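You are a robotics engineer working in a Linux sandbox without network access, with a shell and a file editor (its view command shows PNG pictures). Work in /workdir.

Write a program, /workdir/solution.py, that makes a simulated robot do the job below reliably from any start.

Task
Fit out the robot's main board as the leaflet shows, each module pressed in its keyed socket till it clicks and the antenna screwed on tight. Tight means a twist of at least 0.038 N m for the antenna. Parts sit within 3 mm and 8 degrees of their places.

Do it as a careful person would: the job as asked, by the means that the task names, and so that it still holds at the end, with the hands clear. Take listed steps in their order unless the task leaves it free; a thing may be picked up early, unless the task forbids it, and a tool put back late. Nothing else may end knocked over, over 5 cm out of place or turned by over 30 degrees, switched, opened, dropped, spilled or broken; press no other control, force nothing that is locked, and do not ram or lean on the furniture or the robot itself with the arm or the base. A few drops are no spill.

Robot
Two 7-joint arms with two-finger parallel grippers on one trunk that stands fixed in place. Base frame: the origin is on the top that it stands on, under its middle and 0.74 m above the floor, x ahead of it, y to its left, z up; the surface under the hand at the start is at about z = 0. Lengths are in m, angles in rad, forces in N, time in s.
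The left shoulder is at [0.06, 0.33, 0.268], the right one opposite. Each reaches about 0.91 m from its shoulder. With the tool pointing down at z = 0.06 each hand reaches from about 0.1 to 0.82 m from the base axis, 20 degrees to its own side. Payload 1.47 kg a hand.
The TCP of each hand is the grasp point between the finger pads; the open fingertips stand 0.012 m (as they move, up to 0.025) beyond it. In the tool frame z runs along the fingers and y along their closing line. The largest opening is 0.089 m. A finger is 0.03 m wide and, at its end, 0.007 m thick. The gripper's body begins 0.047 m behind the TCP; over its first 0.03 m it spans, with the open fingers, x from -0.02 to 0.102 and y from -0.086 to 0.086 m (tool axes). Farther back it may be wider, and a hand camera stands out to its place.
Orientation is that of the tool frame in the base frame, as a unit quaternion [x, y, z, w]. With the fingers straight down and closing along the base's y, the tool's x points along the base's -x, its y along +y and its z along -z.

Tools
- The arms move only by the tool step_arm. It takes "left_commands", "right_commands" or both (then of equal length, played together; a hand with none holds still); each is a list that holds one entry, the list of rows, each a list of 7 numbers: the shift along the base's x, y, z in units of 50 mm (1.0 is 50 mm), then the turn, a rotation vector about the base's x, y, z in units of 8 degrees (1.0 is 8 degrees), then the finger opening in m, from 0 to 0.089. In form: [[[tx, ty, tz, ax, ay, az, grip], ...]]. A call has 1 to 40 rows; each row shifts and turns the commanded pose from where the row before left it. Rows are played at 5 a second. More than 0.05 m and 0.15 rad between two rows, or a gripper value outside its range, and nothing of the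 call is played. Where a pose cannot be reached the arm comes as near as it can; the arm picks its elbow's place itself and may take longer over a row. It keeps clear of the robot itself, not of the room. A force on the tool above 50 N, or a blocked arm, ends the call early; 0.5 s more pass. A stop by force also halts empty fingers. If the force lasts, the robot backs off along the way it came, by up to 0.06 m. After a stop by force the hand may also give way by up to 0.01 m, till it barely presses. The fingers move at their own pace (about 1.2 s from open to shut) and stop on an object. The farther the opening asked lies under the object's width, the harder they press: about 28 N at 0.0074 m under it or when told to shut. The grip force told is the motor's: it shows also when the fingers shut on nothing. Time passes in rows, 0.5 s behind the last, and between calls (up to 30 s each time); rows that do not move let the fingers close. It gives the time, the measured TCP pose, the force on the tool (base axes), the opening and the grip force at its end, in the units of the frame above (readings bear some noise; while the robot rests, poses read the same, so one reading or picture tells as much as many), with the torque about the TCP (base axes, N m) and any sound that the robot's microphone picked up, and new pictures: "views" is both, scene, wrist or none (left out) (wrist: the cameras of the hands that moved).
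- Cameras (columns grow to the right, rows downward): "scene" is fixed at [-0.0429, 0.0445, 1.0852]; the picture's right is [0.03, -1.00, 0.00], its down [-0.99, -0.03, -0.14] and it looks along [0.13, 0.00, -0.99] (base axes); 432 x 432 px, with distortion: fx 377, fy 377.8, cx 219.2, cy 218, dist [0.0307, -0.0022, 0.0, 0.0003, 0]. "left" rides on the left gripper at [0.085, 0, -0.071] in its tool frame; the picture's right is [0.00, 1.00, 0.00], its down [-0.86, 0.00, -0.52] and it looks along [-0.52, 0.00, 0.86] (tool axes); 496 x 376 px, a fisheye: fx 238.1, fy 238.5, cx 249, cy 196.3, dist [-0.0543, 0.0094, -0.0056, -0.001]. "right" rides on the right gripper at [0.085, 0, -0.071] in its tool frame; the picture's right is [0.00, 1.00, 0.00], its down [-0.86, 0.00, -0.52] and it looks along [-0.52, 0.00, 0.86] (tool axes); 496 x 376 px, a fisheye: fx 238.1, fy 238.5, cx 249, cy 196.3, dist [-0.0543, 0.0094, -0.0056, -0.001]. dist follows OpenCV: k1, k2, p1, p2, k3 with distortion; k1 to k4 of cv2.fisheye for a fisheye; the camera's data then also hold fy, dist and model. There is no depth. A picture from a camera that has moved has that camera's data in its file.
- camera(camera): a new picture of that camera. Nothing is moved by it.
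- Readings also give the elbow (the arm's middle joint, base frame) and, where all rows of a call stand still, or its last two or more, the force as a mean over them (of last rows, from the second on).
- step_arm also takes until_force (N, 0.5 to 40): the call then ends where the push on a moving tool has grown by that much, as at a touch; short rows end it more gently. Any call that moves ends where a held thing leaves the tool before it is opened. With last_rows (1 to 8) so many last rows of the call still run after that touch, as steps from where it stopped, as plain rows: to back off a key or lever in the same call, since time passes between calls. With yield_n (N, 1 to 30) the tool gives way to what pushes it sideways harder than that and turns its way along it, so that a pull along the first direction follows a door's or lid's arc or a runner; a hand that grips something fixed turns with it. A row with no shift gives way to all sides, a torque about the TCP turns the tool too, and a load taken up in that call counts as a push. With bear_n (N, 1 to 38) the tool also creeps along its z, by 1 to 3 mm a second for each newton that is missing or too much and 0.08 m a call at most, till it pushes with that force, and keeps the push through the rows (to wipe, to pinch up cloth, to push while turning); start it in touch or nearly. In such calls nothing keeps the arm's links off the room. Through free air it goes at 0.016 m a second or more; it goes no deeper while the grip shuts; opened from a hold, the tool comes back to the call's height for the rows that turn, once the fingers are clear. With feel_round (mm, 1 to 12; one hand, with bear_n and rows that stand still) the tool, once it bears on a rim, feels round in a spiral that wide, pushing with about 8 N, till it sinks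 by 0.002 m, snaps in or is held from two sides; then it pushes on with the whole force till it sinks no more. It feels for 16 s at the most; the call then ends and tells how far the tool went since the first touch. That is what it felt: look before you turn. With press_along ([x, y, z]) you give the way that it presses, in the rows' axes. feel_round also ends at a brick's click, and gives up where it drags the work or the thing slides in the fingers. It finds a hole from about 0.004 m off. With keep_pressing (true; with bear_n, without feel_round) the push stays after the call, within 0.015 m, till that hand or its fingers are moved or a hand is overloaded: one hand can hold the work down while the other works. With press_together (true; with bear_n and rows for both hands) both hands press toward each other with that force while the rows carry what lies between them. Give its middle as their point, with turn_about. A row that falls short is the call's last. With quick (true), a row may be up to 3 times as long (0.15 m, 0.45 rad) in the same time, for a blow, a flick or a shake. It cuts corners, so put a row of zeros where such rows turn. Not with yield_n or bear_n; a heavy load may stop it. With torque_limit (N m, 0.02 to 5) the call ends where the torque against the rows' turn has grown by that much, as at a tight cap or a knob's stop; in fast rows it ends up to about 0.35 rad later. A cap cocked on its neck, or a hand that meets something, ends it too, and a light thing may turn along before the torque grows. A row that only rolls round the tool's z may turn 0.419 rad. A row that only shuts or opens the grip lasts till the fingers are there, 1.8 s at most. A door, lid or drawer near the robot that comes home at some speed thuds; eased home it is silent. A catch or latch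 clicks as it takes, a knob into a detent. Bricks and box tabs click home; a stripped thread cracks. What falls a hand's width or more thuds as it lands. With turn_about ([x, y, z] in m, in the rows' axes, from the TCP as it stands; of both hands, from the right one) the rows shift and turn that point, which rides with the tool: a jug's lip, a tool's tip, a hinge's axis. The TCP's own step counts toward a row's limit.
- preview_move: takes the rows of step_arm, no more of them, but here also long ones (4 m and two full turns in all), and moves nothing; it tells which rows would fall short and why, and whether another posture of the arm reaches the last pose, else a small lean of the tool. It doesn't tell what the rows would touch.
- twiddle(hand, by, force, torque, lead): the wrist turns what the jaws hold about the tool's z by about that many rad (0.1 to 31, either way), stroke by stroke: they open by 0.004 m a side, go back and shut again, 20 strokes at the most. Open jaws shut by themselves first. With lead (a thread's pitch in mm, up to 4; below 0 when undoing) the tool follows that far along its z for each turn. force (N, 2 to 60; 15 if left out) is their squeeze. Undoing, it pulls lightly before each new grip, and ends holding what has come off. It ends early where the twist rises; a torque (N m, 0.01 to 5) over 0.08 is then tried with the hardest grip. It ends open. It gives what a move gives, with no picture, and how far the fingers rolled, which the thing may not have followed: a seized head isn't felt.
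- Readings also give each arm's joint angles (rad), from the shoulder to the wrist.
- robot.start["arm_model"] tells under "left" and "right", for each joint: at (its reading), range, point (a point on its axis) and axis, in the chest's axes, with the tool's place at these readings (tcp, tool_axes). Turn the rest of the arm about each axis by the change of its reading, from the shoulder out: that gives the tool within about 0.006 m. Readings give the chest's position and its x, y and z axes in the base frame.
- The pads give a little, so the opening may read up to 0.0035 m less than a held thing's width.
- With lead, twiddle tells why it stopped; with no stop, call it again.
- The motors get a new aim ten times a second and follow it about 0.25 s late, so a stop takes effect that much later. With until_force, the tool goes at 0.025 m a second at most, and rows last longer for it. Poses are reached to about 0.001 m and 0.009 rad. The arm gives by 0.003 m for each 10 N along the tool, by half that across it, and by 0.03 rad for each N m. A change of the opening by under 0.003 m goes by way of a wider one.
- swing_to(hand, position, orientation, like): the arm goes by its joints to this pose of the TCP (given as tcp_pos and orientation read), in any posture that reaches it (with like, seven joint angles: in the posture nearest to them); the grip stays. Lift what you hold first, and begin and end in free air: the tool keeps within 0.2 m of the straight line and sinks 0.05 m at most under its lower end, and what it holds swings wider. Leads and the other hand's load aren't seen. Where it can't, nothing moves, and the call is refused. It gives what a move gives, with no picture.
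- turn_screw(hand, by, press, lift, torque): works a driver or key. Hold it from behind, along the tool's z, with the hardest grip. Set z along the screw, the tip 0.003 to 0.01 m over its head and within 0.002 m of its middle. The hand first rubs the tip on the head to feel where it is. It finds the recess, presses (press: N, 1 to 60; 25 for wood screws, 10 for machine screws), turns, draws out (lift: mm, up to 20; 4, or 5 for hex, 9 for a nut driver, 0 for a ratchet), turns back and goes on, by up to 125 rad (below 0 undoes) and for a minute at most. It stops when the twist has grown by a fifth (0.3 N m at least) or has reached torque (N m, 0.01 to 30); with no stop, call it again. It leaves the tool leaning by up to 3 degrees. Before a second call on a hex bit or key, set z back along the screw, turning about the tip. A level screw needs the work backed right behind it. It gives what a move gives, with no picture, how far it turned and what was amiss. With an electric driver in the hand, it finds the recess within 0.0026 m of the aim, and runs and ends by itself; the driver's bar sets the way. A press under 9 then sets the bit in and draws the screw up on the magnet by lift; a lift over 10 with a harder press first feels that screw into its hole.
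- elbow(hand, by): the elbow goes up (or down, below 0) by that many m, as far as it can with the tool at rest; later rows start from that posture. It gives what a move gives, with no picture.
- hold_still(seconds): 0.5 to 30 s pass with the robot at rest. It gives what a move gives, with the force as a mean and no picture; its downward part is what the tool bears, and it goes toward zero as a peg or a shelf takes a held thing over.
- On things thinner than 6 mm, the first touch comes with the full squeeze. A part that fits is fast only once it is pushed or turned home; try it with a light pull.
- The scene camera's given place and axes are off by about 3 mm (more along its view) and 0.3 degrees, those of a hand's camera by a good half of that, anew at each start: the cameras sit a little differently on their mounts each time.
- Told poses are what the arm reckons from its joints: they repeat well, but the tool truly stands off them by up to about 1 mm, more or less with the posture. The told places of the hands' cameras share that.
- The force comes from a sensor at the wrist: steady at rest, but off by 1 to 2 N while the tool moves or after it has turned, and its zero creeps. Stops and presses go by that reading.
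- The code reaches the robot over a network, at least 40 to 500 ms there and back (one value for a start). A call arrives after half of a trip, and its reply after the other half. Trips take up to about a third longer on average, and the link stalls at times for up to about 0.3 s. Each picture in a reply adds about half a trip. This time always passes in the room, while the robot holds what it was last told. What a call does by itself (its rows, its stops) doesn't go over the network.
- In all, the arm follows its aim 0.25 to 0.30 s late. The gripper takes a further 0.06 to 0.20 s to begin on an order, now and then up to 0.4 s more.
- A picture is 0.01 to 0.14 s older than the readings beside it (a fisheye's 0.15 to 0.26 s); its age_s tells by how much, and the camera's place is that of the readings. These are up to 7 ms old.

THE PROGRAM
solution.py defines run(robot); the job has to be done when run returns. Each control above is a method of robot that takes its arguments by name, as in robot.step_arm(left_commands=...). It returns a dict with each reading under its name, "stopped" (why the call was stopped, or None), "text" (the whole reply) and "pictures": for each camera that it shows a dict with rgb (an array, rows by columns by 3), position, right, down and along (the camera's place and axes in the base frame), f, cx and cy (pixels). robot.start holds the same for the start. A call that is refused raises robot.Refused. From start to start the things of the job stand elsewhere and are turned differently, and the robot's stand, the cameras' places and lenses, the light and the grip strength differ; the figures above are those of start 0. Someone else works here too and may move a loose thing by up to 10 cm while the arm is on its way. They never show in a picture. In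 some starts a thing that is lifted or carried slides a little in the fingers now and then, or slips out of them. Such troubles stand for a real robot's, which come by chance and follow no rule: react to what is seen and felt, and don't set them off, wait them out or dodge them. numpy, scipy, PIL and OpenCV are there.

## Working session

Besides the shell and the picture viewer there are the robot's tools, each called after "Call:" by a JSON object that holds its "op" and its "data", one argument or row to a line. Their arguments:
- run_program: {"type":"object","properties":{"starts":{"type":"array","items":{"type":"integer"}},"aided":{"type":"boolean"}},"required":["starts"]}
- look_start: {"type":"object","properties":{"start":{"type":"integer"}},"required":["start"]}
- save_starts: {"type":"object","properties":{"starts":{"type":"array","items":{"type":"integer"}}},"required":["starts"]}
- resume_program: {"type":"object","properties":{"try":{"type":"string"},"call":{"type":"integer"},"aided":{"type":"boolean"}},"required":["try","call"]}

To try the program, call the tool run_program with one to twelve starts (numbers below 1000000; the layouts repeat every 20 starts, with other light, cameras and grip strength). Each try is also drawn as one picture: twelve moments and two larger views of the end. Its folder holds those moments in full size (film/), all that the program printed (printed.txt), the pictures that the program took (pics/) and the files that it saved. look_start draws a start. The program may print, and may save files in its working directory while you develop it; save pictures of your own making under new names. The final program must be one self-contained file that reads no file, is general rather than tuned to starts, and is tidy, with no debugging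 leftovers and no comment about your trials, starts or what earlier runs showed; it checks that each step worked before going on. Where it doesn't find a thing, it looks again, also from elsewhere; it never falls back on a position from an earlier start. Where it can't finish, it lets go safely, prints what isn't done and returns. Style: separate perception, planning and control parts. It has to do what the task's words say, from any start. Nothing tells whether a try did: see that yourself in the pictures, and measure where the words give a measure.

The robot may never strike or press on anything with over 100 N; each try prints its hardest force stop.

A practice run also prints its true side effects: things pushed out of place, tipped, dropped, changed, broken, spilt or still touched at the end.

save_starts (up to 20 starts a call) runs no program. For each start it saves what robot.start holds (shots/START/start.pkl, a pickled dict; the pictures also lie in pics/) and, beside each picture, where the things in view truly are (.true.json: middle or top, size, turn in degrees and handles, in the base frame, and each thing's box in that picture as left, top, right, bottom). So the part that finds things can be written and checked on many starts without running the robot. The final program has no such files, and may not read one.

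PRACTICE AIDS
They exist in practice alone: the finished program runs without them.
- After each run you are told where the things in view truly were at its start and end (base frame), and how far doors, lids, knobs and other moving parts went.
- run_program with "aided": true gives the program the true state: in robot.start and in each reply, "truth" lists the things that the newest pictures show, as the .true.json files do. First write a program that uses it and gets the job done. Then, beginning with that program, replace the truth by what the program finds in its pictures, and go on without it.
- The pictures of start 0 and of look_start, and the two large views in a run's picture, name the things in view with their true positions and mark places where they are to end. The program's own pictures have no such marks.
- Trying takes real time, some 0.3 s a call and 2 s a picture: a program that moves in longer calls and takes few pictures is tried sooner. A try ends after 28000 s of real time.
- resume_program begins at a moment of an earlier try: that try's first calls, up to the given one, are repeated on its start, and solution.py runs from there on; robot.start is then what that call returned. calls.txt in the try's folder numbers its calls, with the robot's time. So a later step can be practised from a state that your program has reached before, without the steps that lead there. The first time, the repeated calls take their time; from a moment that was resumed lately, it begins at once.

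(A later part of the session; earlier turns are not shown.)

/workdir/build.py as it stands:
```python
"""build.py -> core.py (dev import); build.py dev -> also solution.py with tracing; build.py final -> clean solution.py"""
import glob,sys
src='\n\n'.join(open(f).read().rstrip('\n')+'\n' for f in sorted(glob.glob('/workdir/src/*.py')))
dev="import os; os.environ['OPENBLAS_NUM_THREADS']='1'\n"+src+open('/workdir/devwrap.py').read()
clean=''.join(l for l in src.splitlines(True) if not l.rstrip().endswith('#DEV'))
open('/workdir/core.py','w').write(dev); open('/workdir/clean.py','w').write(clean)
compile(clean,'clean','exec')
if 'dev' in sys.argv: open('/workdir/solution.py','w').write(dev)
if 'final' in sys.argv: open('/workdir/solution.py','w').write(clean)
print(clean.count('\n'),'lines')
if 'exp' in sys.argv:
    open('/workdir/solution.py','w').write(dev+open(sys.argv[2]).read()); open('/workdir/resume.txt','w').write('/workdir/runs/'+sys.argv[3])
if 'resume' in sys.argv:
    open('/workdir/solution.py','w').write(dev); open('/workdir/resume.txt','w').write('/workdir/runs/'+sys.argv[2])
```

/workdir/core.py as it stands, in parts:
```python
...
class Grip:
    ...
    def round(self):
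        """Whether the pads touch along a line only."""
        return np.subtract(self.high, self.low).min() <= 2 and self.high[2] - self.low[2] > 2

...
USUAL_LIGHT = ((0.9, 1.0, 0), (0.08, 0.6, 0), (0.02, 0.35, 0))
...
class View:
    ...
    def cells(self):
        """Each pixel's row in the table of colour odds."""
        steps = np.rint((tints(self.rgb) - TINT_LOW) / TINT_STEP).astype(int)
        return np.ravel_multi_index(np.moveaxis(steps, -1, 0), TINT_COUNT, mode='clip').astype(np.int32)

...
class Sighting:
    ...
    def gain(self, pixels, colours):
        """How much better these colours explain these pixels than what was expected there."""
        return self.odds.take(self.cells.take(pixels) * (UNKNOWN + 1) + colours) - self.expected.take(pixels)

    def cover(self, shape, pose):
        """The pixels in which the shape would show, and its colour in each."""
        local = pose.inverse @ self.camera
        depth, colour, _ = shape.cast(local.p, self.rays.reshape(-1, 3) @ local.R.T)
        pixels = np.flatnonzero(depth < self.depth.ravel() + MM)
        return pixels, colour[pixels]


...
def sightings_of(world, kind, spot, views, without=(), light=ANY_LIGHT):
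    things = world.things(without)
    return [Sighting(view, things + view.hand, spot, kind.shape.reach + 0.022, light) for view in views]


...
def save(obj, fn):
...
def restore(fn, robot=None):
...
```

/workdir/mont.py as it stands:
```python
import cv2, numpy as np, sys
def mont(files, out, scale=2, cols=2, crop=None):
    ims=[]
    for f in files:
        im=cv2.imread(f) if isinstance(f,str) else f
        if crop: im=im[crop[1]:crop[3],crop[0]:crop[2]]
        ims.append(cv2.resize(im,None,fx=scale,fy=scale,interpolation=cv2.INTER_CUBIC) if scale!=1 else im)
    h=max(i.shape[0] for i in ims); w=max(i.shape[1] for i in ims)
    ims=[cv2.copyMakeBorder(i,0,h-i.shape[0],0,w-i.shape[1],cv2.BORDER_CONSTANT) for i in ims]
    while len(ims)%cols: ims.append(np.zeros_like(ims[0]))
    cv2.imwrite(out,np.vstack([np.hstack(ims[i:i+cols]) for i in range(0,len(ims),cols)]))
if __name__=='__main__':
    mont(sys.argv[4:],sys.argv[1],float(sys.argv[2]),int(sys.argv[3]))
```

```bash
cd /workdir; cat src/32_fitting.py src/34_finding.py
```

```text
# ======================================================================================
# Perception: fitting a shape to pictures
# ======================================================================================

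VIEW_SHIFT = 0.35 * MM


def rough_scores(shape, spacing, sightings, R, middles):
    """How well the shape explains the sightings, for many poses at once, by points on its skin."""
    points, normals, colours, areas = shape.skin(spacing)
    points, normals = (points - shape.middle).astype(np.float32), normals.astype(np.float32)
    exposed = (shape.exposure(spacing) * areas).astype(np.float32)
    scores = np.zeros(len(R))
    for sighting, first in itertools.product(sightings, range(0, len(R), 128)):
        camera, lens, some = sighting.camera, sighting.view.lens, slice(first, first + 128)
        turned = (camera.R.T @ R[some]).astype(np.float32)
        ahead = ((middles[some] - camera.p) @ camera.R).astype(np.float32)
        eyes = -(ahead[:, None] @ turned)[:, 0]
        local = (turned.reshape(-1, 3) @ points.T).reshape(len(turned), 3, -1) + ahead[..., None]
        columns, rows, distance = lens.project(local[:, 0], local[:, 1], local[:, 2])
        pixels = sighting.pixels(columns, rows)
        facing = np.maximum(eyes @ normals.T - (normals * points).sum(axis=1), 0)
        weights = exposed[(eyes @ OUTLOOKS.T).argmax(axis=1)] * facing / (distance * distance * distance)
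        weights *= distance < sighting.depth.take(pixels) + 0.002
        scores[some] += (weights * sighting.gain(pixels, colours)).sum(axis=1) * lens.focal[0] ** 2
    return scores


def many_rotations(vectors):
    angles = np.linalg.norm(vectors, axis=1)[:, None, None] + 1e-12
    cross = np.cross(np.eye(3), vectors[:, None]) / angles
    return np.eye(3) + np.sin(angles) * cross + (1 - np.cos(angles)) * cross @ cross


def search(shape, spacing, sightings, seeds, shift, turn, keep=6, rounds=9, axes=np.eye(3)):
    """Climb from many seed poses by random steps that shrink. Returns the best distinct poses."""
    random = np.random.default_rng(0)
    R, middles = np.array([seed.R for seed in seeds]), np.array([seed(shape.middle) for seed in seeds])
    for size, count in zip(np.geomspace(1, 0.25, rounds), np.geomspace(len(seeds), 2 * keep, rounds)):
        tries = int(np.clip(900 / len(R), 6, 40))
        steps = random.normal(size=(len(R), tries, 6)) * np.r_[shift, turn] * size
        steps *= random.uniform(0.2, 1.2, (len(R), tries, 2)).repeat(3, axis=2)
        steps[:, 0] = 0
        steps = (steps.reshape(-1, 3) @ axes.T).reshape(-1, 6)
        R, middles = many_rotations(steps[:, 3:]) @ R.repeat(tries, 0), middles.repeat(tries, 0) + steps[:, :3]
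        scores = rough_scores(shape, spacing, sightings, R, middles)
        best = scores.reshape(-1, tries).argmax(axis=1) + np.arange(0, len(R), tries)
        best = best[np.argsort(-scores[best])]
        best = best[distinct(R[best], middles[best], 20 * DEG * size ** 0.5, 3 * max(shift))][:round(count)]
        R, middles = R[best], middles[best]
    return [Pose(rotated, middle - rotated @ shape.middle) for rotated, middle in zip(R[:keep], middles)]


def distinct(R, places, angle, distance):
    """Which poses of a ranked list are not near a better one."""
    flat = R.reshape(-1, 9)
    near = (flat @ flat.T > 1 + 2 * math.cos(angle)) & (np.abs(places - places[:, None]).max(axis=2) < distance)
    return ~np.tril(near, -1).any(axis=1)


def visible_edges(shape, pose, sighting):
    """Points on the edges that show, the direction across each, and the colours on either side."""
    camera, focal = sighting.camera, sighting.view.lens.focal[0]
    eye = pose.inverse(camera.p)
    starts, ends, normals, others = np.moveaxis(shape.edges, 1, 0)
    front, other_front = ((eye - starts) * normals).sum(axis=1) > 0, ((eye - starts) * others).sum(axis=1) > 0
    chosen = (front != other_front) | (front & ((normals * others).sum(axis=1) < 0.85))
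    starts, ends = starts[chosen], ends[chosen]
    lengths = np.linalg.norm(unit(starts - eye) - unit(ends - eye), axis=1) * focal
    counts = np.round(lengths / max(2.5, lengths.sum() / 1200)).astype(int)
    edge = np.repeat(np.arange(len(counts)), counts)
    along = (np.arange(len(edge)) - (np.cumsum(counts) - counts)[edge] + 0.5) / counts[edge]
    points = starts[edge] + along[:, None] * (ends - starts)[edge]
    across = unit(np.cross((ends - starts)[edge], points - eye))
    distance = np.linalg.norm(points - eye, axis=1)
    sides = []
    for offset in (-1.2, 1.2):
        beside = points + across * (offset * distance / focal)[:, None]
        depth, colour, normal = shape.cast(eye, unit(beside - eye))
        pixels = sighting.pixels(*sighting.view.project(pose(beside) + sighting.shift)[:2])
        behind = sighting.depth.take(pixels)
        own = depth < behind + MM
        sides.append((np.where(own, depth, behind), np.where(own, colour, sighting.colour.take(pixels)),
                      normal * own[:, None]))
    (depth, colour, normal), (other_depth, other_colour, other_normal) = sides
    shows = np.minimum(depth, other_depth) > distance * 0.975
    shows &= shape.cast(eye, unit(points - eye))[0] > distance - 0.3 * MM
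    shows &= (colour != other_colour) | ((normal * other_normal).sum(axis=1) < 0.75)
    return pose(points[shows]), across[shows] @ pose.R.T, colour[shows], other_colour[shows]


def find_edges(sighting, points, across, colour, other_colour, span):
    """Look across each expected edge for a real one. Returns how far off it is, and a weight."""
    view, odds = sighting.view, sighting.odds
    pixel = np.linalg.norm(points - sighting.camera.p, axis=1) / view.lens.focal[0]
    steps = np.arange(-2 * span - 4, 2 * span + 5) / 2
    line = (points + sighting.shift)[:, None] + across[:, None] * (pixel[:, None] * steps)[..., None]
    columns, rows, _ = view.project(line)
    profile = cv2.remap(view.rgb, columns.astype(np.float32), rows.astype(np.float32), cv2.INTER_LINEAR)
    contrast = np.linalg.norm(profile[:, 6:-2] - profile[:, 2:-6], axis=2)
    cells = sighting.cells.take(sighting.pixels(columns, rows))
    before, after = odds[cells[:, :-8], colour[:, None]], odds[cells[:, 8:], other_colour[:, None]]
    plausible = 1 / (1 + np.exp(-2 * (before + 1.2))) / (1 + np.exp(-2 * (after + 1.2)))
    strength = contrast ** 2 / (contrast ** 2 + 14 ** 2) * plausible
    peaks = np.zeros_like(strength)
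    peaks[:, 1:-1] = strength[:, 1:-1] * (contrast[:, 1:-1] >= np.maximum(contrast[:, :-2], contrast[:, 2:]))
    best = np.clip((peaks * np.exp(-(steps[4:-4] / span) ** 2)).argmax(axis=1), 1, peaks.shape[1] - 2)
    each = np.arange(len(points))
    low, top, high = (contrast[each, best + i] for i in (-1, 0, 1))
    offset = steps[4:-4][best] + np.clip(0.25 * (high - low) / np.maximum(2 * top - low - high, 1e-6), -0.25, 0.25)
    weight = peaks[each, best] * np.where(colour == other_colour, 0.4, 1.0)
    return offset * pixel, weight / pixel ** 2


@dataclass
class Belief:
    """A pose known beforehand, with how far it may be off along and about the given axes."""
    pose: Pose
    shift: tuple
    turn: tuple
    axes: np.ndarray = field(default_factory=lambda: np.eye(3))

    def pull(self, pose, pivot):
        """Its information matrix, and the step from a pose back to it."""
        information = np.zeros((6, 6))
        information[:3, :3] = self.axes @ np.diag(np.power(self.shift, -2.0)) @ self.axes.T
        information[3:, 3:] = self.axes @ np.diag(np.power(self.turn, -2.0)) @ self.axes.T
        return information, np.r_[self.pose(pivot) - pose(pivot), rotation_vector(self.pose.R @ pose.R.T)]


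def refine(shape, pose, sightings, belief=None, spans=(6, 5, 4, 3, 2, 2)):
    """Move the shape till its edges lie on those in the pictures. Each view may shift a little."""
    belief = belief or Belief(pose, (10 * MM,) * 3, (20 * DEG,) * 3)
    for sighting in sightings:
        sighting.shift = np.zeros(3)
    for span in spans:
        middle = pose(shape.middle)
        information, back = belief.pull(pose, shape.middle)
        matrix, vector = np.zeros((6 + 3 * len(sightings),) * 2), np.zeros(6 + 3 * len(sightings))
        matrix[:6, :6], vector[:6] = information, information @ back
        for i, sighting in enumerate(sightings):
            own = np.arange(6 + 3 * i, 9 + 3 * i)
            matrix[own, own], vector[own] = VIEW_SHIFT ** -2, -sighting.shift * VIEW_SHIFT ** -2
            points, across, colour, other_colour = visible_edges(shape, pose, sighting)
            if len(points):
                offsets, weights = find_edges(sighting, points, across, colour, other_colour, span)
                pixels = offsets * sighting.view.lens.focal[0] / np.linalg.norm(points - sighting.camera.p, axis=1)
                weights = weights / (1 + (pixels / (0.3 * span)) ** 2) / 2
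                slopes, used = np.c_[across, np.cross(points - middle, across), across], np.r_[:6, own]
                matrix[np.ix_(used, used)] += slopes.T @ (slopes * weights[:, None])
                vector[used] += slopes.T @ (weights * offsets)
        step = np.linalg.solve(matrix, vector)
        pose = pose.turned(step[3:6], middle).shifted(step[:3])
        for sighting, shift in zip(sightings, step[6:].reshape(-1, 3)):
            sighting.shift = sighting.shift + shift
    return pose


def evidence(shape, pose, sightings):
    """The gain from putting the shape there, summed over its pixels, and how many those are."""
    gains = np.concatenate([sighting.gain(*sighting.cover(shape, pose)) for sighting in sightings])
    return float(gains.sum()), len(gains)


@dataclass
class Fit:
    """A pose that a part may have, with the evidence for it."""
    pose: Pose
    gain: float
    area: int

    @property
    def quality(self):
        return self.gain / (self.area + 100)
# ======================================================================================
# Perception: finding the things
# ======================================================================================

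MAP_STEP = 4 * MM
MAP = np.dstack(np.meshgrid(np.arange(-0.16, 0.8, MAP_STEP), np.arange(-0.8, 0.8, MAP_STEP), 0, indexing='ij'))
COARSE_MAP = MAP[::5, ::5].reshape(-1, 3)
GOOD_FIT = 2.2
LEVEL = dict(shift=(0.02, 0.02, 0.3 * MM), turn=(0.1 * DEG, 0.1 * DEG, 10 * DEG))


def mount_error(view):
    """How far the camera truly sits from its told place, in the tool frame, judged by the fingers:
    they are where it is black inside their outline, and not black just outside of it."""
    (plates, _), cover = view.hand
    sighting = Sighting(view, [cover], view.tool.p, 0.06)
    places = view.tool(np.array(list(itertools.product(np.arange(-7.5, 7.6, 1.5) * MM, repeat=3))))
    inner, outer = (rough_scores(shape, 2 * MM, [sighting], np.array([view.tool.R] * len(places)),
                                 places + view.tool.R @ shape.middle)
                    for shape in (plates, finger_shapes(round(view.opening, 4), margin=2)[0]))
    pose = Pose(view.tool.R, places[np.argmax(inner - 0.5 * outer)])
    pose = refine(plates, pose, [sighting], Belief(view.tool, (4 * MM,) * 3, (0.1 * DEG,) * 3))
    return (view.tool.p - pose.p - sighting.shift) @ view.tool.R


def votes(sightings, pictures, height):
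    """Lay one value per pixel of each sighting on the map, at a height, and average over them."""
    total, weight = 0.0, 0.0
    for sighting, picture in zip(sightings, pictures):
        columns, rows, distance = sighting.view.project(MAP + height * Z)
        pixels = sighting.pixels(columns, rows)
        seen = (distance < sighting.depth.take(pixels) + 0.02) / distance ** 2
        total, weight = total + seen * picture.take(pixels), weight + seen
    return total / (weight + 1.0)


def blurred(values, radius):
    return cv2.GaussianBlur(values, (0, 0), radius / MAP_STEP)


def peaks(values, apart, count):
    """The places of the highest summits on the map, with their heights."""
    cells = np.flatnonzero(values == ndimage.maximum_filter(values, round(2 * apart / MAP_STEP) + 1))
    cells = cells[np.argsort(-values.take(cells))[:count]]
    return list(zip(MAP.reshape(-1, 3)[cells], values.take(cells)))


def find_table(world, views):
    """The table top: the outline round the bench and all the mat joined to it, a little inside its edge."""
    sightings = [Sighting(view, [(world.robot_shape, Pose())] + view.hand) for view in views]
    mat = blurred(votes(sightings, [colour_odds()[sighting.cells, MAT] > 0.5 for sighting in sightings], 0), 0.008)
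    bench = (np.abs(world.bench.inverse(MAP)) < np.abs(PLATES.corners).max(axis=0) + 0.03).all(axis=-1)
    patches, _ = ndimage.label(ndimage.binary_erosion(mat > 0.7, iterations=2) | bench)
    points = MAP[patches == patches[bench][0]]
    points = np.vstack([points, world.table.corners] if world.table else [points])[:, :2] / MM
    outline = cv2.approxPolyDP(points[ConvexHull(points).vertices].astype(np.float32), 8, True)[:, 0]
    return Shape([Prism(outline[ConvexHull(outline).vertices], -10, 0, MAT)])


def find_bench(world, views):
    """The bench's pose, or None where the views do not show it well."""
    sightings = [Sighting(view, world.things() + view.hand) for view in views]
    green = votes(sightings, [colour_odds()[sighting.cells, BOARD] for sighting in sightings], 0.026)
    seeds = [Pose.flat(*place[:2], yaw * DEG) for place, _ in peaks(blurred(np.maximum(green, 0), 0.04), 0.1, 3)
             for yaw in range(0, 180, 15)]
    pose = search(PLATES, 20 * MM, sightings, seeds, (0.012, 0.012, 0), (0, 0, 5 * DEG), keep=1, rounds=5)[0]
    poses = [refine(BENCH, guess, sightings, Belief(guess, **LEVEL)) for guess in (pose, pose @ HALF_TURN)]
    fit = max((Fit(pose, *evidence(BENCH, pose, sightings)) for pose in poses), key=lambda fit: fit.gain)
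    trace('bench', fit.quality, fit.area) #DEV
    return fit.pose if fit.area > 20000 and fit.quality > 1 else None


def find_leaflet(world, views):
    """The leaflet's pose, or None. It stands on the mat, somewhere ahead, and faces the robot."""
    sightings = [Sighting(view, world.things([LEAFLET]) + view.hand) for view in views]
    poses = [Pose.flat(x, y, math.atan2(y, x) + (yaw - 90) * DEG) for x in np.arange(0.2, 0.8, 0.08)
             for y in np.arange(-0.5, 0.51, 0.1) for yaw in (-30, 0, 30)]
    for spacing, shift, turn, keep in ((35 * MM, 0.03, 10 * DEG, 3), (12 * MM, 0.02, 2 * DEG, 1)):
        poses = search(LEAFLET_ON_MAT, spacing, sightings, poses, (shift, shift, 0), (0, 0, turn), keep)
    pose = refine(LEAFLET, poses[0], sightings, Belief(poses[0], **LEVEL), spans=(12, 9, 6, 4, 3))
    fit = Fit(pose, *evidence(LEAFLET_ON_MAT, pose, sightings))
    trace('leaflet', fit.quality, fit.area) #DEV
    return pose if fit.area > 20000 and fit.quality > 0.8 else None


def settled(world, kind, pose, without):
    """The pose, lowered or raised onto what bears it; on the open mat, also laid as it would rest.
    The antenna is round, and so may be taken to lie with its x axis level."""
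    if kind is ANTENNA and abs(pose.R[2, 2]) < 0.9:
        pose = pose @ Pose.flat(0, 0, -math.atan2(*pose.R[2, :2]))
    points = pose(kind.body.groups[0][0])
    gaps = Obstacles(world.supports() + world.part_blocks(without)).distances(points).min(axis=1)
    down = min(kind.rests, key=lambda rest: pose.R[2] @ rest)
    if gaps[1:].min() > 2 * MM and angle_between(pose.R @ down, -Z) < 30 * DEG:
        pose = pose.turned(swing(pose.R @ down, -Z), pose(kind.shape.middle))
        gaps = pose(kind.hull)[:, 2]
    return pose.shifted(-Z * (gaps.min() - np.clip(gaps.min(), -MM, MM)))


def sightings_of(world, kind, spot, views, without=(), light=ANY_LIGHT):
    things = world.things(without)
    return [Sighting(view, things + view.hand, spot, kind.shape.reach + 0.022, light) for view in views]


def fit_part(world, kind, spot, views, without=(), guess=None):
    """The best fit of a part near a spot, and its lead over the best fit that is turned otherwise."""
    sightings = sightings_of(world, kind, spot, views, without, USUAL_LIGHT)

    def fitted(start):
        free = refine(kind.shape, start, sightings)
        pose = settled(world, kind, free, without)
        if pose.angle_to(free) > 2 * DEG:
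            level = Belief(pose, (5 * MM, 5 * MM, 0.7 * MM), LEVEL['turn'])
            pose = settled(world, kind, refine(kind.shape, pose, sightings, level, spans=(4, 3, 2)), without)
        return Fit(pose, *evidence(kind.shape, pose, sightings))

    def climbed(seeds, size, **options):
        return search(kind.shape, round(kind.shape.reach / 4.2, 4), sightings, seeds, (size * 5 * MM,) * 3,
                      (size * 12 * DEG,) * 3, **options)

    lift = Z * world.height_at(spot)
    seeds = [kind.resting(down, *spot[:2], yaw * DEG).shifted(lift) for down in kind.rests for yaw in range(0, 360, 30)]
    fits = [fitted(pose) for pose in climbed(seeds, 1.0, keep=3) + ([guess] if guess else [])]
    best = max(fits, key=lambda fit: fit.gain)
    if best.quality > 1.5:
        fits += [fitted(climbed([best.pose @ turn], 0.4, keep=1, rounds=6)[0]) for turn in kind.lookalikes]
        best = max(fits, key=lambda fit: fit.gain)
    return best, best.gain - max([fit.gain for fit in fits if not kind.same_way(fit.pose, best.pose)] + [0])


def views_of(spot, views, count, things=()):
    """The nearest views in which a spot shows."""
    points, found = spot + 0.012 * OUTLOOKS[::16], []
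    for view in views:
        local = view.camera.inverse(points)
        columns, rows, distance = view.lens.project(*local.T)
        shows = (np.minimum(columns, rows) > 0) & (rows < view.lens.size[0]) & (columns < view.lens.size[1])
        shows &= local[:, 2] > distance * math.cos(FIELD_OF_VIEW)
        shows &= distance < render(view.camera, unit(local), [*things, *view.hand])[0] + 0.03
        if shows.mean() > 0.8:
            found.append((distance[0], view))
    return [view for _, view in sorted(found, key=lambda pair: pair[0])[:count]]


def find_parts(world, views):
    """Add to the world those missing parts that the views show. Returns the spots that it cannot explain."""
    if not views or not world.missing():
        return []
    things = world.things()
    sightings = [Sighting(view, things + view.hand) for view in views]
    maps, leads = {}, []
    for kind in world.missing():
        marked = [np.clip(colour_odds()[:, kind.marks].max(axis=1)[s.cells] - s.expected, 0, 5) * (s.colour < PAPER)
                  for s in sightings]
        maps[kind] = np.max([blurred(votes(sightings, marked, height), 0.005) for height in (0.008, 0.024)], axis=0)
    for spot, strength in peaks(np.max(list(maps.values()), axis=0), 0.012, 30):
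        spot = spot + Z * 0.016
        if strength < 0.6 or not world.missing():
            break
        if Obstacles(world.furniture() + world.hazards + world.part_blocks()).distances(spot).min() < 0.006:
            continue
        cell, near = tuple(np.rint((spot - MAP[0, 0]) / MAP_STEP).astype(int)[:2]), views_of(spot, views, 4, things)
        fits = [(fit_part(world, kind, spot, near)[0], kind) for kind in world.missing()
                if maps[kind][cell] > 0.4 * strength and len(near) > 1]
        fit, kind = max(fits, key=lambda pair: pair[0].gain, default=(None, None))
        trace('   spot', spot[:2], round(strength, 2), [(k.name[:3], int(f.gain), round(f.quality, 1)) for f, k in fits]) #DEV
        if fit and fit.quality > GOOD_FIT:
            world.parts.append(Part(kind, fit.pose))
        else:
            leads.append(spot)
    return leads
```

```bash
cd /workdir; python3 mont.py v/a.png 1 2 runs/048_start229/pics/403_right.png runs/048_start229/pics/406_right.png runs/048_start229/pics/400_right.png runs/048_start229/pics/411_right.png; sed -n '/^ 399 /,/^ 415 /p' runs/048_start229/trace.txt | cut -c1-170 | head -50; cat src/28_colours.py
```

```text
 399 1011.1    . step_arm r 31 {'until_force': 2.5} [ 479.4 -336.    42.9] w 0.0089  [stopped in row 26 (right hand): force]
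 399 1011.1 put down at height -5.7 F [0.0, -0.1, 0.6] T [0.0, 0.0, 0.01]
 400 1012.5    . step_arm r 2  [ 479.4 -336.    42.9] w 0.0228  
 401 1014.4    . step_arm r 6  [ 478.7 -335.2   82.5] w 0.0228 PIC 
 401 1014.4 after release at 0.480 -0.360 0.028 tilt 0 TRUE-EST(-1.0 -0.0 0.5 tilt 0 yaw 134.0)
 401 1014.4 ROUND antenna real 1401 cpu 174
 403 1017.1    . step_arm r 10  [ 479.3 -316.5   68.9] w 0.0228 PIC 
 403 1017.1 go right [ 0.48   -0.3157  0.0694] legs [8] twist 0.09
 405 1019.9    . step_arm r 10  [ 469.2 -275.7   49.1] w 0.0228 PIC 
 405 1019.9 go right [ 0.4694 -0.2755  0.0496] legs [8] twist 0.03
 405 1019.9       bare antenna share 0.42 of 1117, gain -0.8
 405 1019.9       bare antenna share 0.24 of 1672, gain 0.6
 405 1019.9 examine antenna q 1.3 lead 3709 [False False] at 0.479 -0.360 0.027 tilt 0 TRUE-EST(-0.4 0.1 1.5 tilt 0 yaw 41.0)
 407 1021.8    . step_arm r 5  [ 388.7 -348.3   71.4] w 0.0228 PIC 
 407 1021.8 go right [ 0.3895 -0.3476  0.0714] legs [3] twist 0.06
 407 1021.8       bare antenna share 0.25 of 1680, gain 0.5
 407 1021.8       bare antenna share 0.48 of 994, gain -1.1
 407 1021.8 examine antenna q 1.2 lead 3300 [False False] at 0.479 -0.360 0.027 tilt 0 TRUE-EST(-0.1 0.1 1.5 tilt 0 yaw 41.6)
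 407 1021.8 ROUND antenna real 1413 cpu 174
 409 1023.8    . step_arm r 5  [ 467.4 -354.   141.9] w 0.0228 PIC 
 409 1023.8 go right [ 0.4681 -0.3531  0.1415] legs [3] twist 0.06
 411 1026.5    . step_arm r 10  [ 397.6 -270.8  106.7] w 0.0228 PIC 
 411 1026.5 go right [ 0.3979 -0.2702  0.1069] legs [8] twist 0.01
 413 1028.7    . step_arm r 7  [ 533.2 -330.4  126.7] w 0.0228 PIC 
 413 1028.7 go right [ 0.5331 -0.3293  0.1265] legs [5] twist 0.05
 413 1028.7    spot [ 0.356 -0.02 ] 3.39 []
 413 1028.7    spot [0.4   0.024] 3.26 []
 413 1028.7    spot [ 0.412 -0.008] 3.21 []
 413 1028.7    spot [ 0.364 -0.04 ] 3.19 []
 413 1028.7    spot [ 0.312 -0.024] 1.49 []
 413 1028.7    spot [ 0.328 -0.044] 1.31 []
 413 1028.7    spot [ 0.48 -0.36] 1.27 [('ant', 1020, 0.6)]
 413 1028.7    spot [ 0.5   -0.348] 0.87 [('ant', -8357, -3.8)]
 413 1028.7    spot [ 0.408 -0.056] 0.82 []
 413 1028.7    spot [ 0.4   -0.072] 0.76 []
 413 1028.7    spot [ 0.436 -0.384] 0.75 [('ant', -7274, -4.6)]
 413 1028.7    spot [ 0.484 -0.396] 0.64 [('ant', -7609, -4.0)]
 413 1028.7    spot [ 0.296 -0.156] 0.61 [('ant', -1968, -3.6)]
 413 1028.7    spot [ 0.364 -0.24 ] 0.61 [('ant', -5382, -5.1)]
 413 1028.7    spot [ 0.356 -0.02 ] 3.39 []
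 413 1028.7    spot [0.4   0.024] 3.26 []
 413 1028.7    spot [ 0.412 -0.008] 3.21 []
 413 1028.7    spot [ 0.364 -0.04 ] 3.19 []
 413 1028.7    spot [ 0.312 -0.024] 1.49 []
 413 1028.7    spot [ 0.328 -0.044] 1.31 []
 413 1028.7    spot [ 0.48 -0.36] 1.27 [('ant', 1020, 0.6)]
 413 1028.7    spot [ 0.5   -0.348] 0.87 [('ant', -8357, -3.8)]
 413 1028.7    spot [ 0.408 -0.056] 0.82 []
 413 1028.7    spot [ 0.4   -0.072] 0.76 []
 413 1028.7    spot [ 0.436 -0.384] 0.75 [('ant', -7274, -4.6)]
# A face may lie in shadow or mirror a lamp: how often, the share of light left, the glare added.
# Unknown things are told apart best by their usual colours; known ones are followed in any light.
USUAL_LIGHT = ((0.9, 1.0, 0), (0.08, 0.6, 0), (0.02, 0.35, 0))
ANY_LIGHT = ((0.55, 1.0, 0), (0.17, 0.6, 0), (0.16, 0.33, 0), (0.06, 0.8, 22), (0.045, 0.6, 50), (0.015, 0.7, 90))
MATT = (MAT, FOAM, PAPER)

# How each colour looks once the picture is balanced on the mat: a mixture of bell curves, each
# given as its share, its middle (red, green, blue) and its spread in lightness, red and blue tint.
MAT_RGB = np.array([60.0, 77.0, 95.0])
LAMP_RGB = np.array([1.0, 0.9, 0.78])
PALETTE = {
    MAT: [(0.99, (59, 75, 93), (0.20, 0.042, 0.035)), (0.02, (45, 51, 59), (0.37, 0.061, 0.046))],
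    WOOD: [(0.48, (128, 88, 49), (0.29, 0.047, 0.049)), (0.42, (145, 105, 64), (0.27, 0.043, 0.061)),
           (0.09, (97, 81, 63), (0.53, 0.076, 0.110))],
    FOAM: [(0.88, (128, 115, 102), (0.22, 0.035, 0.034)), (0.06, (59, 44, 30), (0.40, 0.064, 0.092)),
           (0.06, (64, 54, 45), (0.37, 0.044, 0.046))],
    BOARD: [(0.42, (37, 54, 28), (0.24, 0.091, 0.071)), (0.34, (53, 62, 38), (0.29, 0.097, 0.078)),
            (0.14, (29, 53, 23), (0.23, 0.103, 0.074)), (0.11, (121, 121, 97), (0.40, 0.069, 0.083))],
    PAPER: [(0.76, (189, 166, 143), (0.21, 0.037, 0.034)), (0.16, (66, 60, 38), (0.42, 0.246, 0.100)),
            (0.07, (111, 93, 71), (0.27, 0.090, 0.066))],
    WHITE: [(0.83, (142, 126, 107), (0.38, 0.043, 0.045)), (0.12, (70, 57, 44), (0.32, 0.094, 0.062)),
            (0.05, (75, 71, 68), (0.34, 0.050, 0.065))],
    BLACK: [(0.62, (25, 21, 17), (0.35, 0.068, 0.087)), (0.23, (14, 14, 14), (0.35, 0.091, 0.122)),
            (0.15, (11, 14, 9), (0.33, 0.299, 0.144))],
    GREEN: [(0.29, (34, 54, 31), (0.39, 0.194, 0.196)), (0.26, (32, 67, 30), (0.27, 0.128, 0.097)),
            (0.26, (7, 41, 19), (0.22, 0.158, 0.119)), (0.19, (9, 36, 21), (0.23, 0.134, 0.098))],
    LIME: [(0.31, (37, 115, 40), (0.18, 0.108, 0.061)), (0.27, (45, 111, 44), (0.19, 0.086, 0.072)),
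           (0.25, (16, 63, 26), (0.30, 0.133, 0.157)), (0.18, (35, 76, 43), (0.46, 0.167, 0.210))],
    ORANGE: [(0.55, (160, 62, 17), (0.26, 0.047, 0.122)), (0.26, (121, 50, 21), (0.42, 0.054, 0.108)),
             (0.19, (134, 65, 39), (0.42, 0.069, 0.147))],
    PURPLE: [(0.50, (81, 41, 88), (0.21, 0.057, 0.063)), (0.37, (77, 33, 87), (0.22, 0.050, 0.063)),
             (0.13, (90, 54, 94), (0.27, 0.072, 0.086))],
    RED: [(0.71, (119, 32, 28), (0.26, 0.135, 0.053)), (0.18, (136, 54, 28), (0.26, 0.173, 0.135)),
          (0.10, (131, 57, 51), (0.24, 0.161, 0.071))],
    BLUE: [(0.40, (24, 37, 72), (0.34, 0.091, 0.062)), (0.35, (17, 35, 78), (0.27, 0.078, 0.058)),
           (0.26, (39, 48, 82), (0.34, 0.071, 0.085))],
    METAL: [(0.72, (111, 97, 77), (0.26, 0.041, 0.052)), (0.18, (136, 128, 113), (0.52, 0.046, 0.059)),
            (0.10, (38, 44, 45), (0.22, 0.065, 0.061))],
    FINS: [(0.63, (79, 71, 60), (0.49, 0.052, 0.065)), (0.29, (37, 40, 40), (0.47, 0.074, 0.079)),
           (0.08, (30, 24, 16), (0.50, 0.063, 0.077))],
    GOLD: [(0.76, (151, 96, 24), (0.28, 0.056, 0.145)), (0.24, (181, 131, 53), (0.29, 0.068, 0.183))],
    LABEL: [(0.85, (124, 109, 91), (0.26, 0.039, 0.041)), (0.15, (96, 81, 63), (0.22, 0.039, 0.053))],
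    PRINT: [(0.57, (131, 54, 18), (0.32, 0.066, 0.135)), (0.43, (136, 65, 33), (0.25, 0.068, 0.086))],
    FINGER: [(0.89, (26, 23, 20), (0.23, 0.049, 0.060)), (0.11, (19, 19, 19), (0.24, 0.058, 0.060))],
}
```

View /workdir/v/a.png

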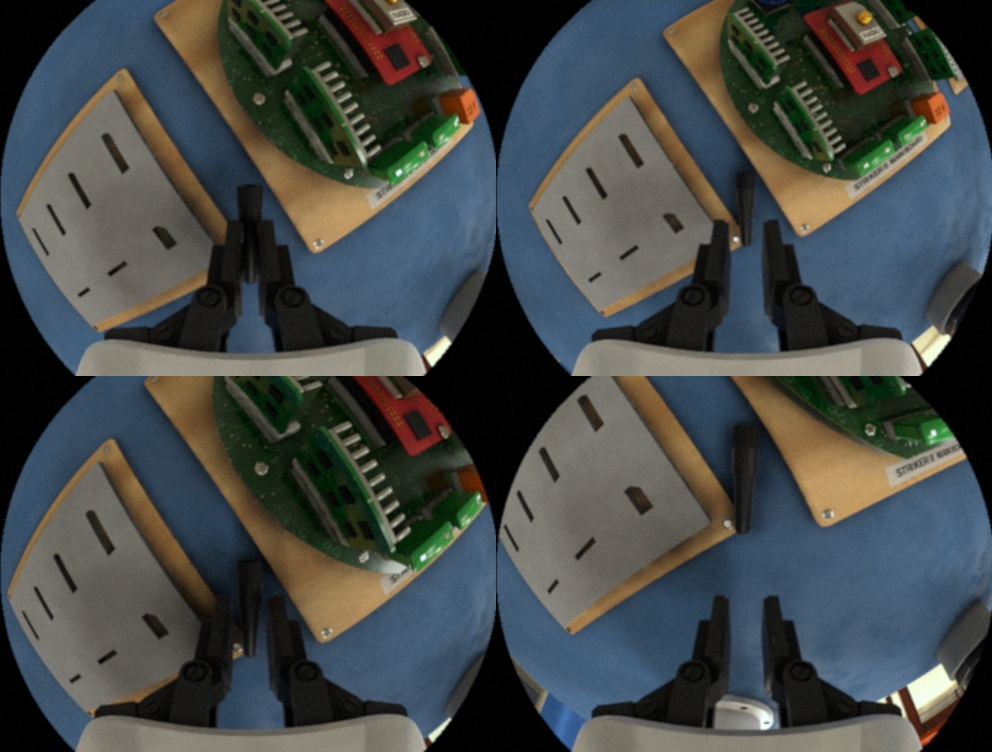

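```bash
cd /workdir; cat pic.py | head -30; grep -n "snapshot" -A12 devwrap.py | head -40; ls runs/048_start229 | grep -v "^ck_" | head -40; grep -n "1019\.\|1017\.\|1021\." runs/048_start229/calls.txt | cut -c1-120
```

```text
"""python3 pic.py RUN call call ... : montage of the pictures taken at those calls (crop around the fingers with c)"""
import sys,re,glob
from mont import mont
run='runs/'+sys.argv[1]; args=sys.argv[2:]; crop=None; scale=1; cols=3
if args[0]=='c': crop=(148,150,348,310); scale=2; cols=4; args=args[1:]
calls=[int(l.split()[0]) for l in open(run+'/trace.txt') if ' PIC' in l and '  . ' in l]
files=sorted([f for f in glob.glob(run+'/pics/*.png') if not f.split('/')[-1].startswith('000') and 'scene' not in f],key=lambda f:int(f.split('/')[-1].split('_')[0]))
files=files[len(files)-len(calls):] if len(files)>len(calls) else files
pick=[files[min(range(len(calls)),key=lambda i:abs(calls[i]-int(a)))] for a in args]
print(pick); mont(pick,'v/a.png',scale,min(cols,len(pick)),crop)
71:def snapshot(name, *things):
72-    if Dev.out: save(things, 'snap_%04d_%s.pkl' % (Dev.calls, name))
73-plain_run = run
74-def run(robot):
75-    global Job
76-    Dev.out = open('trace.txt', 'w'); proxy = Proxy(robot)
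77-    if robot.start['time_s'] > 0.5:
78-        job, Dev.calls, Dev.truth = restore(open('/workdir/resume.txt').read().strip(), proxy)
79-        real = Job; Job = lambda robot: job; globals()['Job_'] = real
80-        _shared = shared
81-        globals()['shared'] = lambda: {**{k: v for k, v in _shared().items() if k != ('class', 'Job_')}, ('class', 'Job'): real}
82-    try: plain_run(proxy)
83-    except TimeoutError: print('DEV CAP')
calls.txt
film
film.png
pics
printed.txt
snap_0036_examine.pkl
snap_0041_held.pkl
snap_0043_held.pkl
snap_0051_examine.pkl
snap_0053_examine.pkl
snap_0066_examine.pkl
snap_0071_held.pkl
snap_0073_held.pkl
snap_0084_examine.pkl
snap_0089_held.pkl
snap_0110_examine.pkl
snap_0114_examine.pkl
snap_0123_held.pkl
snap_0125_held.pkl
snap_0137_examine.pkl
snap_0143_held.pkl
snap_0145_held.pkl
snap_0153_examine.pkl
snap_0158_held.pkl
snap_0160_held.pkl
snap_0168_examine.pkl
snap_0173_held.pkl
snap_0175_held.pkl
snap_0183_examine.pkl
snap_0188_held.pkl
snap_0190_held.pkl
snap_0198_examine.pkl
snap_0203_held.pkl
snap_0205_held.pkl
snap_0213_examine.pkl
snap_0222_held.pkl
snap_0227_held.pkl
snap_0235_examine.pkl
snap_0242_held.pkl
snap_0244_held.pkl
403:403 1017.1 s step_arm
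404:404 1017.2 s preview_move
405:405 1019.9 s step_arm
407:407 1021.8 s step_arm
```

```bash
cd /workdir; python3 pic.py 048_start229 403 405 407; sed -n 1,60p src/30_camera.py | head -5; grep -n "ANTENNA = " -A14 src/20_models.py; cat t31.py | head -50
```

```text
['runs/048_start229/pics/454_right.png', 'runs/048_start229/pics/456_right.png', 'runs/048_start229/pics/458_right.png']
# ======================================================================================
# Perception: pictures and colours
# ======================================================================================

FIELD_OF_VIEW = 1.09
338:ANTENNA = Kind(
339-    'antenna',
340-    Shape([Prism(disc(radius, 12, arc=(15 * DEG, 345 * DEG)), low, high, BLACK)
341-           for radius, low, high in ((6.6, 0, 12), (6.0, 12, 23), (4.7, 23, 39), (4.1, 39, 55))]),
342-    blocks=[Block.between((-6.5, -6.5, 0), (6.5, 6.5, 24), 6.5), Block.between((-5, -5, 24), (5, 5, 55), 5)],
343-    grips=[Grip(0, (-radius, -1, low), (radius, 1, high), turn=angle * DEG, seats=low == 0)
344-           for radius, low, high in ((6.5, 0, 14), (4.4, 27, 45)) for angle in range(0, 180, 30)],
345-    seats=[(0, 12, 67)], marks=(BLACK,),
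346-    twins=tuple(Pose.flat(0, 0, angle * DEG) for angle in range(0, 360, 30)), lookalikes=())
347-
348-# What the antenna stands on, in the frame of its seat. The post's top is PLUG_LENGTH above that.
349-TOWER = Shape([prism.shifted(np.subtract(kind.seats[0], ANTENNA.seats[0]) * MM)
350-               for kind in (PROCESSOR, RADIO) for prism in kind.shape.prisms])
351-
352-# The leaflet's order of work.
from core import *
import sys,glob
seed=int(sys.argv[1]); kindname=sys.argv[2]; where=sys.argv[3]; N=int(sys.argv[4])
rng=np.random.default_rng(seed)
kind=next(k for k in STEPS if k.name.startswith(kindname))
f=sorted(glob.glob('runs/044_start109/ck_*'))[-1]
job,_,T=restore(f); W=job.world
for k in W.arms: k.barred=[]
W.parts=[p for p in W.parts if STEPS.index(p.kind)<=STEPS.index(kind)]
part=[p for p in W.parts if p.kind is kind][-1]; part.seat=None; part.misses=[]; part.doubt=.5*MM
adm=lambda k,a: True
others=Obstacles(W.blocks([part]))
def lay():
    while True:
        down=kind.rests[rng.integers(len(kind.rests))]
        if kind is ANTENNA and down[2]<-.9: continue
        if not kind.rests_firmly(down) and kind not in (ANTENNA,CAPACITOR): continue
        if where=='edge': xy=np.array([rng.uniform(.1,.135)*rng.choice([-1,1]),rng.uniform(-.12,.12),0])
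        elif where=='plate': xy=np.array([rng.uniform(-.1,.1),rng.uniform(-.1,.1),0])
        else: xy=np.array([rng.uniform(-.085,.085),rng.uniform(-.085,.085),0])
        p=W.bench(xy); z={'edge':0,'plate':.008,'board':rng.choice([.027,.033])}[where]
        pose=kind.resting(down,p[0],p[1],rng.uniform(0,6.3)).shifted(Z*(z+W.bench.p[2]*(z>0)))
        walls=Obstacles(b for b in others.blocks if b.top>z+3*MM)
        g=kind.body.clearance(walls,pose)
        if 0<g<(1.5*MM if where!='board' else 6*MM): return pose,xy
for i in range(N):
    part.pose,xy=lay(); t=time.time(); s='%s xy %s tilt %.0f: '%(kind.name,(xy[:2]/MM).round(),angle_between(part.pose.R[:,2],Z)/DEG)
    for rnd in range(3):
        pick=next(Planner(W,part).plans((1,2,3,0),adm),None)
        if pick: s+='PICK moves %d'%pick.moves; break
        t1=time.time(); push=next(PushPlanner(W,part).pushes(),None)
        if not push: s+='STUCK (%.0f s)'%(time.time()-t1); break
        s+='push %s tipz %.1f tilt %.0f (%.0f s) -> '%(((push.shift@W.bench.R)[:2]/MM).round(),push.access.tool(Z*fingertip(SHUT))[2]/MM,tilt_of(push.access.tool)/DEG,time.time()-t1)
        pose=part.pose.shifted(push.shift); h=W.height_at(pose(kind.shape.middle)); part.pose=pose.shifted(Z*min(0,h-pose(kind.hull)[:,2].min())) if where!='board' or h<.02 else pose
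    print(s,'t %.0f'%(time.time()-t),flush=True)
```

View /workdir/v/a.png

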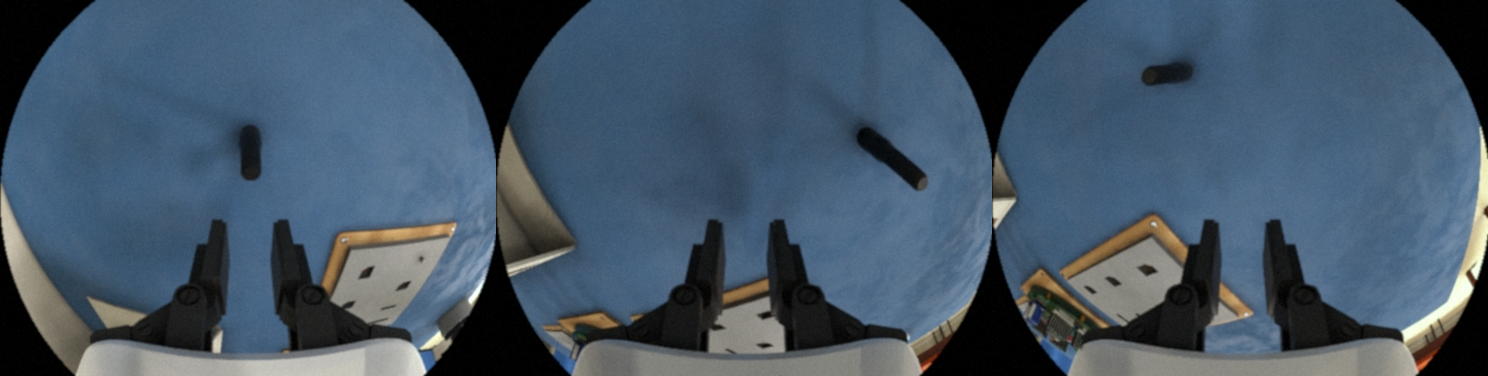

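```bash
cd /workdir; cat src/30_camera.py | sed -n 5,154p; python3 build.py; cat > t36.py <<'E'
from core import *
import sys,pickle,io,glob
import core
for f in sys.argv[1:]:
    world,part,views,fit=restore(f)
    S=sightings_of(world,part.kind,part.middle,views,[part],USUAL_LIGHT)
    for s in S:
        px,col=s.cover(part.kind.shape,fit.pose)
        g=s.gain(px,col)
        print(f,len(px),'gain %.2f'%g.mean(),np.percentile(g,[10,30,50,70,90]).round(1))
E
python3 t36.py runs/048_start229/snap_040[57]_examine.pkl runs/048_start229/snap_0323_examine.pkl
```

```text
FIELD_OF_VIEW = 1.09
TINT_LOW, TINT_STEP, TINT_COUNT = np.array([2.3, -1.3, -1.5]), np.array([0.11, 0.036, 0.036]), (31, 82, 76)
STRAY_SHARE = 0.04


def tints(rgb):
    """Colours as lightness, red tint and blue tint: shade changes little but the first."""
    logs = np.log(np.asarray(rgb, np.float32) + 10)
    return logs @ np.array([[1 / 3, 1, 0], [1 / 3, -1, -1], [1 / 3, 0, 1]], np.float32)


@functools.lru_cache(maxsize=None)
def colour_odds(light=USUAL_LIGHT):
    """By tint cell and colour: the log odds for that colour against any colour."""
    steps = [low + step * np.arange(count) for low, step, count in zip(TINT_LOW, TINT_STEP, TINT_COUNT)]
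    density = np.zeros((*TINT_COUNT, UNKNOWN))
    for colour, mixture in PALETTE.items():
        lightings = [lighting for lighting in light if colour not in MATT or not lighting[2]]
        for (share, rgb, spread), (chance, shade, glare) in itertools.product(mixture, lightings):
            lit = shade * np.array(rgb) + glare * LAMP_RGB
            bells = [np.exp(-((values - middle) / width) ** 2 / 2) / width
                     for values, middle, width in zip(steps, tints(lit), np.multiply(spread, 1 + 0.4 * (1 - shade)))]
            density[..., colour] += share * chance * np.einsum('i,j,k->ijk', *bells)
    density = density.reshape(-1, UNKNOWN)
    odds = density / (density.mean(axis=1, keepdims=True) + 0.02)
    return np.c_[np.log(STRAY_SHARE + (1 - STRAY_SHARE) * odds), np.zeros(len(odds))].astype(np.float32)


def balanced(rgb):
    """The picture with light and colour cast evened out, so that the mat has its usual blue."""
    rgb = cv2.GaussianBlur(rgb.astype(np.float32), (0, 0), 0.6)
    some = rgb[::3, ::3].reshape(-1, 3)
    _, red, blue = tints(some).T
    mat = (red < -0.08) & (red > -0.45) & (blue > 0.06) & (blue < 0.38)
    return rgb * (MAT_RGB / np.median(some[mat], axis=0)).astype(np.float32) if mat.mean() > 0.02 else rgb


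class Lens:
    """A fisheye lens: the ray of each pixel, and the pixel of each ray."""

    def __init__(self, size, focal, centre, distortion):
        self.size, self.focal, self.centre = size, focal, centre
        self.distortion = distortion #DEV
        angles = np.linspace(0.001, 1.4, 400)
        bent = angles * np.polyval((*distortion[::-1], 1), angles ** 2)
        self.stretch = np.polyfit(np.cos(angles), bent / np.sin(angles), 5).tolist()
        rows, columns = np.indices(size)
        right, down = (columns - centre[0]) / focal[0], (rows - centre[1]) / focal[1]
        aside = np.hypot(right, down) + 1e-9
        angle = np.interp(aside, bent, angles)
        self.rays = np.stack([right / aside * np.sin(angle), down / aside * np.sin(angle), np.cos(angle)], axis=-1)
        self.blind = angle > FIELD_OF_VIEW

    def project(self, x, y, z):
        """Column, row and distance of points in the camera's frame."""
        distance = np.sqrt(x * x + y * y + z * z)
        cosine, scale = np.maximum(z / distance, 0.17), self.stretch[0]
        for term in self.stretch[1:]:
            scale = scale * cosine + term
        scale = np.where(z > 0, scale / distance, 1e4)
        return x * scale * self.focal[0] + self.centre[0], y * scale * self.focal[1] + self.centre[1], distance


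lens_of = functools.lru_cache(maxsize=None)(Lens)


class View:
    """A hand camera's picture, with where it was taken from."""

    def __init__(self, picture, opening, mount_error=np.zeros(3)):
        u, _, vt = np.linalg.svd(np.array([picture['right'], picture['down'], picture['along']], float).T)
        told = Pose(u @ vt, picture['position'])
        self.tool = told @ CAMERA_MOUNT.inverse
        self.camera = told.shifted(self.tool.R @ mount_error)
        self.opening = opening
        self.raw = picture['rgb']
        self.lens = lens_of(self.raw.shape[:2], (float(picture['f']), float(picture['fy'])),
                            (float(picture['cx']), float(picture['cy'])), tuple(picture['dist']))

    def rgb(self):
        return balanced(self.raw)

    def cells(self):
        """Each pixel's row in the table of colour odds."""
        steps = np.rint((tints(self.rgb) - TINT_LOW) / TINT_STEP).astype(int)
        return np.ravel_multi_index(np.moveaxis(steps, -1, 0), TINT_COUNT, mode='clip').astype(np.int32)

    @property
    def hand(self):
        return [(shape, self.tool) for shape in finger_shapes(round(self.opening, 4))]

    def project(self, points):
        return self.lens.project(*np.moveaxis((points - self.camera.p) @ self.camera.R, -1, 0))


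def render(camera, rays, things):
    """The depth and colour that rays in the camera's frame meet among (shape, pose) pairs."""
    depth, colour = np.full(len(rays), 10.0), np.full(len(rays), UNKNOWN)
    for shape, pose in things:
        local = pose.inverse @ camera
        near = rays_near(np.zeros(3), rays, local.inverse(shape.middle), shape.reach)
        if len(near):
            found, seen, _ = shape.cast(local.p, rays[near] @ local.R.T)
            first = found < depth[near]
            depth[near[first]], colour[near[first]] = found[first], seen[first]
    return depth, colour


class Sighting:
    """The part of a view around some spot, and what would be seen there with nothing on the spot."""

    def __init__(self, view, things, spot=None, reach=0.0, light=USUAL_LIGHT):
        self.view, self.shift, self.odds = view, np.zeros(3), colour_odds(light)
        height, width = view.lens.size
        self.left, self.top, right, bottom = 0, 0, width, height
        if spot is not None and norm(spot - view.camera.p) > 1.3 * reach:
            columns, rows, _ = view.project(spot + reach * OUTLOOKS)
            self.left, right = np.clip([columns.min(), columns.max() + 2], (0, 2), (width - 2, width)).astype(int)
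            self.top, bottom = np.clip([rows.min(), rows.max() + 2], (0, 2), (height - 2, height)).astype(int)
        window = np.s_[self.top:bottom, self.left:right]
        self.rays, self.cells = view.lens.rays[window], view.cells[window]
        depth, colour = render(view.camera, self.rays.reshape(-1, 3), things)
        self.depth, self.colour = depth.reshape(self.cells.shape).astype(np.float32), colour.reshape(self.cells.shape)
        self.depth[view.lens.blind[window]] = self.depth[[0, -1]] = self.depth[:, [0, -1]] = 0
        padded, (height, width) = np.pad(self.colour, 2, mode='edge'), self.cells.shape
        self.expected = np.max([self.odds[self.cells, padded[row:row + height, column:column + width]]
                                for row, column in ((2, 2), (0, 2), (4, 2), (2, 0), (2, 4))], axis=0)

    @property
    def camera(self):
        return self.view.camera.shifted(-self.shift)

    def pixels(self, columns, rows):
        """Flat indices into the window; points outside of it land on its blind rim."""
        height, width = self.cells.shape
        return (np.clip(rows + (0.5 - self.top), 0, height - 1).astype(np.int32) * width
                + np.clip(columns + (0.5 - self.left), 0, width - 1).astype(np.int32))

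    def gain(self, pixels, colours):
        """How much better these colours explain these pixels than what was expected there."""
        return self.odds.take(self.cells.take(pixels) * (UNKNOWN + 1) + colours) - self.expected.take(pixels)

    def cover(self, shape, pose):
        """The pixels in which the shape would show, and its colour in each."""
        local = pose.inverse @ self.camera
        depth, colour, _ = shape.cast(local.p, self.rays.reshape(-1, 3) @ local.R.T)
        pixels = np.flatnonzero(depth < self.depth.ravel() + MM)
        return pixels, colour[pixels]
2953 lines
runs/048_start229/snap_0405_examine.pkl 1117 gain 0.52 [-4.8 -1.2  1.1  3.5  4.3]
runs/048_start229/snap_0405_examine.pkl 1672 gain 1.86 [-3.5  1.1  2.9  4.2  4.9]
runs/048_start229/snap_0407_examine.pkl 1680 gain 1.80 [-3.7  1.   2.9  4.2  4.9]
runs/048_start229/snap_0407_examine.pkl 994 gain 0.14 [-5.1 -1.6  0.2  2.7  4.3]
runs/048_start229/snap_0323_examine.pkl 1100 gain 1.91 [-3.   0.6  2.9  4.4  4.8]
runs/048_start229/snap_0323_examine.pkl 1602 gain 3.16 [-1.8  3.   4.5  5.   5.3]
```

```bash
cd /workdir; cat > t36.py <<'E'
from core import *
import sys
from PIL import Image
ims=[]
for f in sys.argv[1:]:
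    world,part,views,fit=restore(f)
    S=sightings_of(world,part.kind,part.middle,views,[part],USUAL_LIGHT)
    for s in S:
        px,col=s.cover(part.kind.shape,fit.pose)
        g=s.gain(px,col)
        h,w=s.cells.shape
        rgb=s.view.rgb[s.top:s.top+h,s.left:s.left+w].reshape(-1,3)
        for lo,hi in ((-9,-2),(-2,1),(1,3),(3,9)):
            m=(g>lo)&(g<=hi)
            if m.any(): print('  ',lo,hi,'%.2f'%m.mean(),np.median(rgb[px[m]],axis=0).round(), end='')
        print()
        a=np.clip(rgb*2.5,0,255).astype(np.uint8); b=a.copy(); b[px]=np.c_[np.clip(-g*60,0,255),np.clip(g*60,0,255),0*g]
        im=np.vstack([a.reshape(h,w,3),b.reshape(h,w,3)]); ims.append(cv2.resize(im,(300,600),interpolation=cv2.INTER_NEAREST))
Image.fromarray(np.hstack(ims)).save('v/a.png')
E
python3 t36.py runs/048_start229/snap_040[57]_examine.pkl
```

```text
   -9 -2 0.25 [29. 35. 42.]   -2 1 0.24 [17. 20. 25.]   1 3 0.18 [16. 18. 21.]   3 9 0.34 [18. 19. 19.]
   -9 -2 0.16 [27. 34. 42.]   -2 1 0.13 [11. 16. 20.]   1 3 0.21 [ 9. 11. 14.]   3 9 0.49 [11. 11. 12.]
   -9 -2 0.17 [29. 36. 45.]   -2 1 0.13 [11. 16. 20.]   1 3 0.21 [ 9. 11. 14.]   3 9 0.49 [11. 11. 12.]
   -9 -2 0.27 [28. 34. 42.]   -2 1 0.30 [17. 22. 26.]   1 3 0.15 [16. 18. 21.]   3 9 0.28 [25. 24. 22.]
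```

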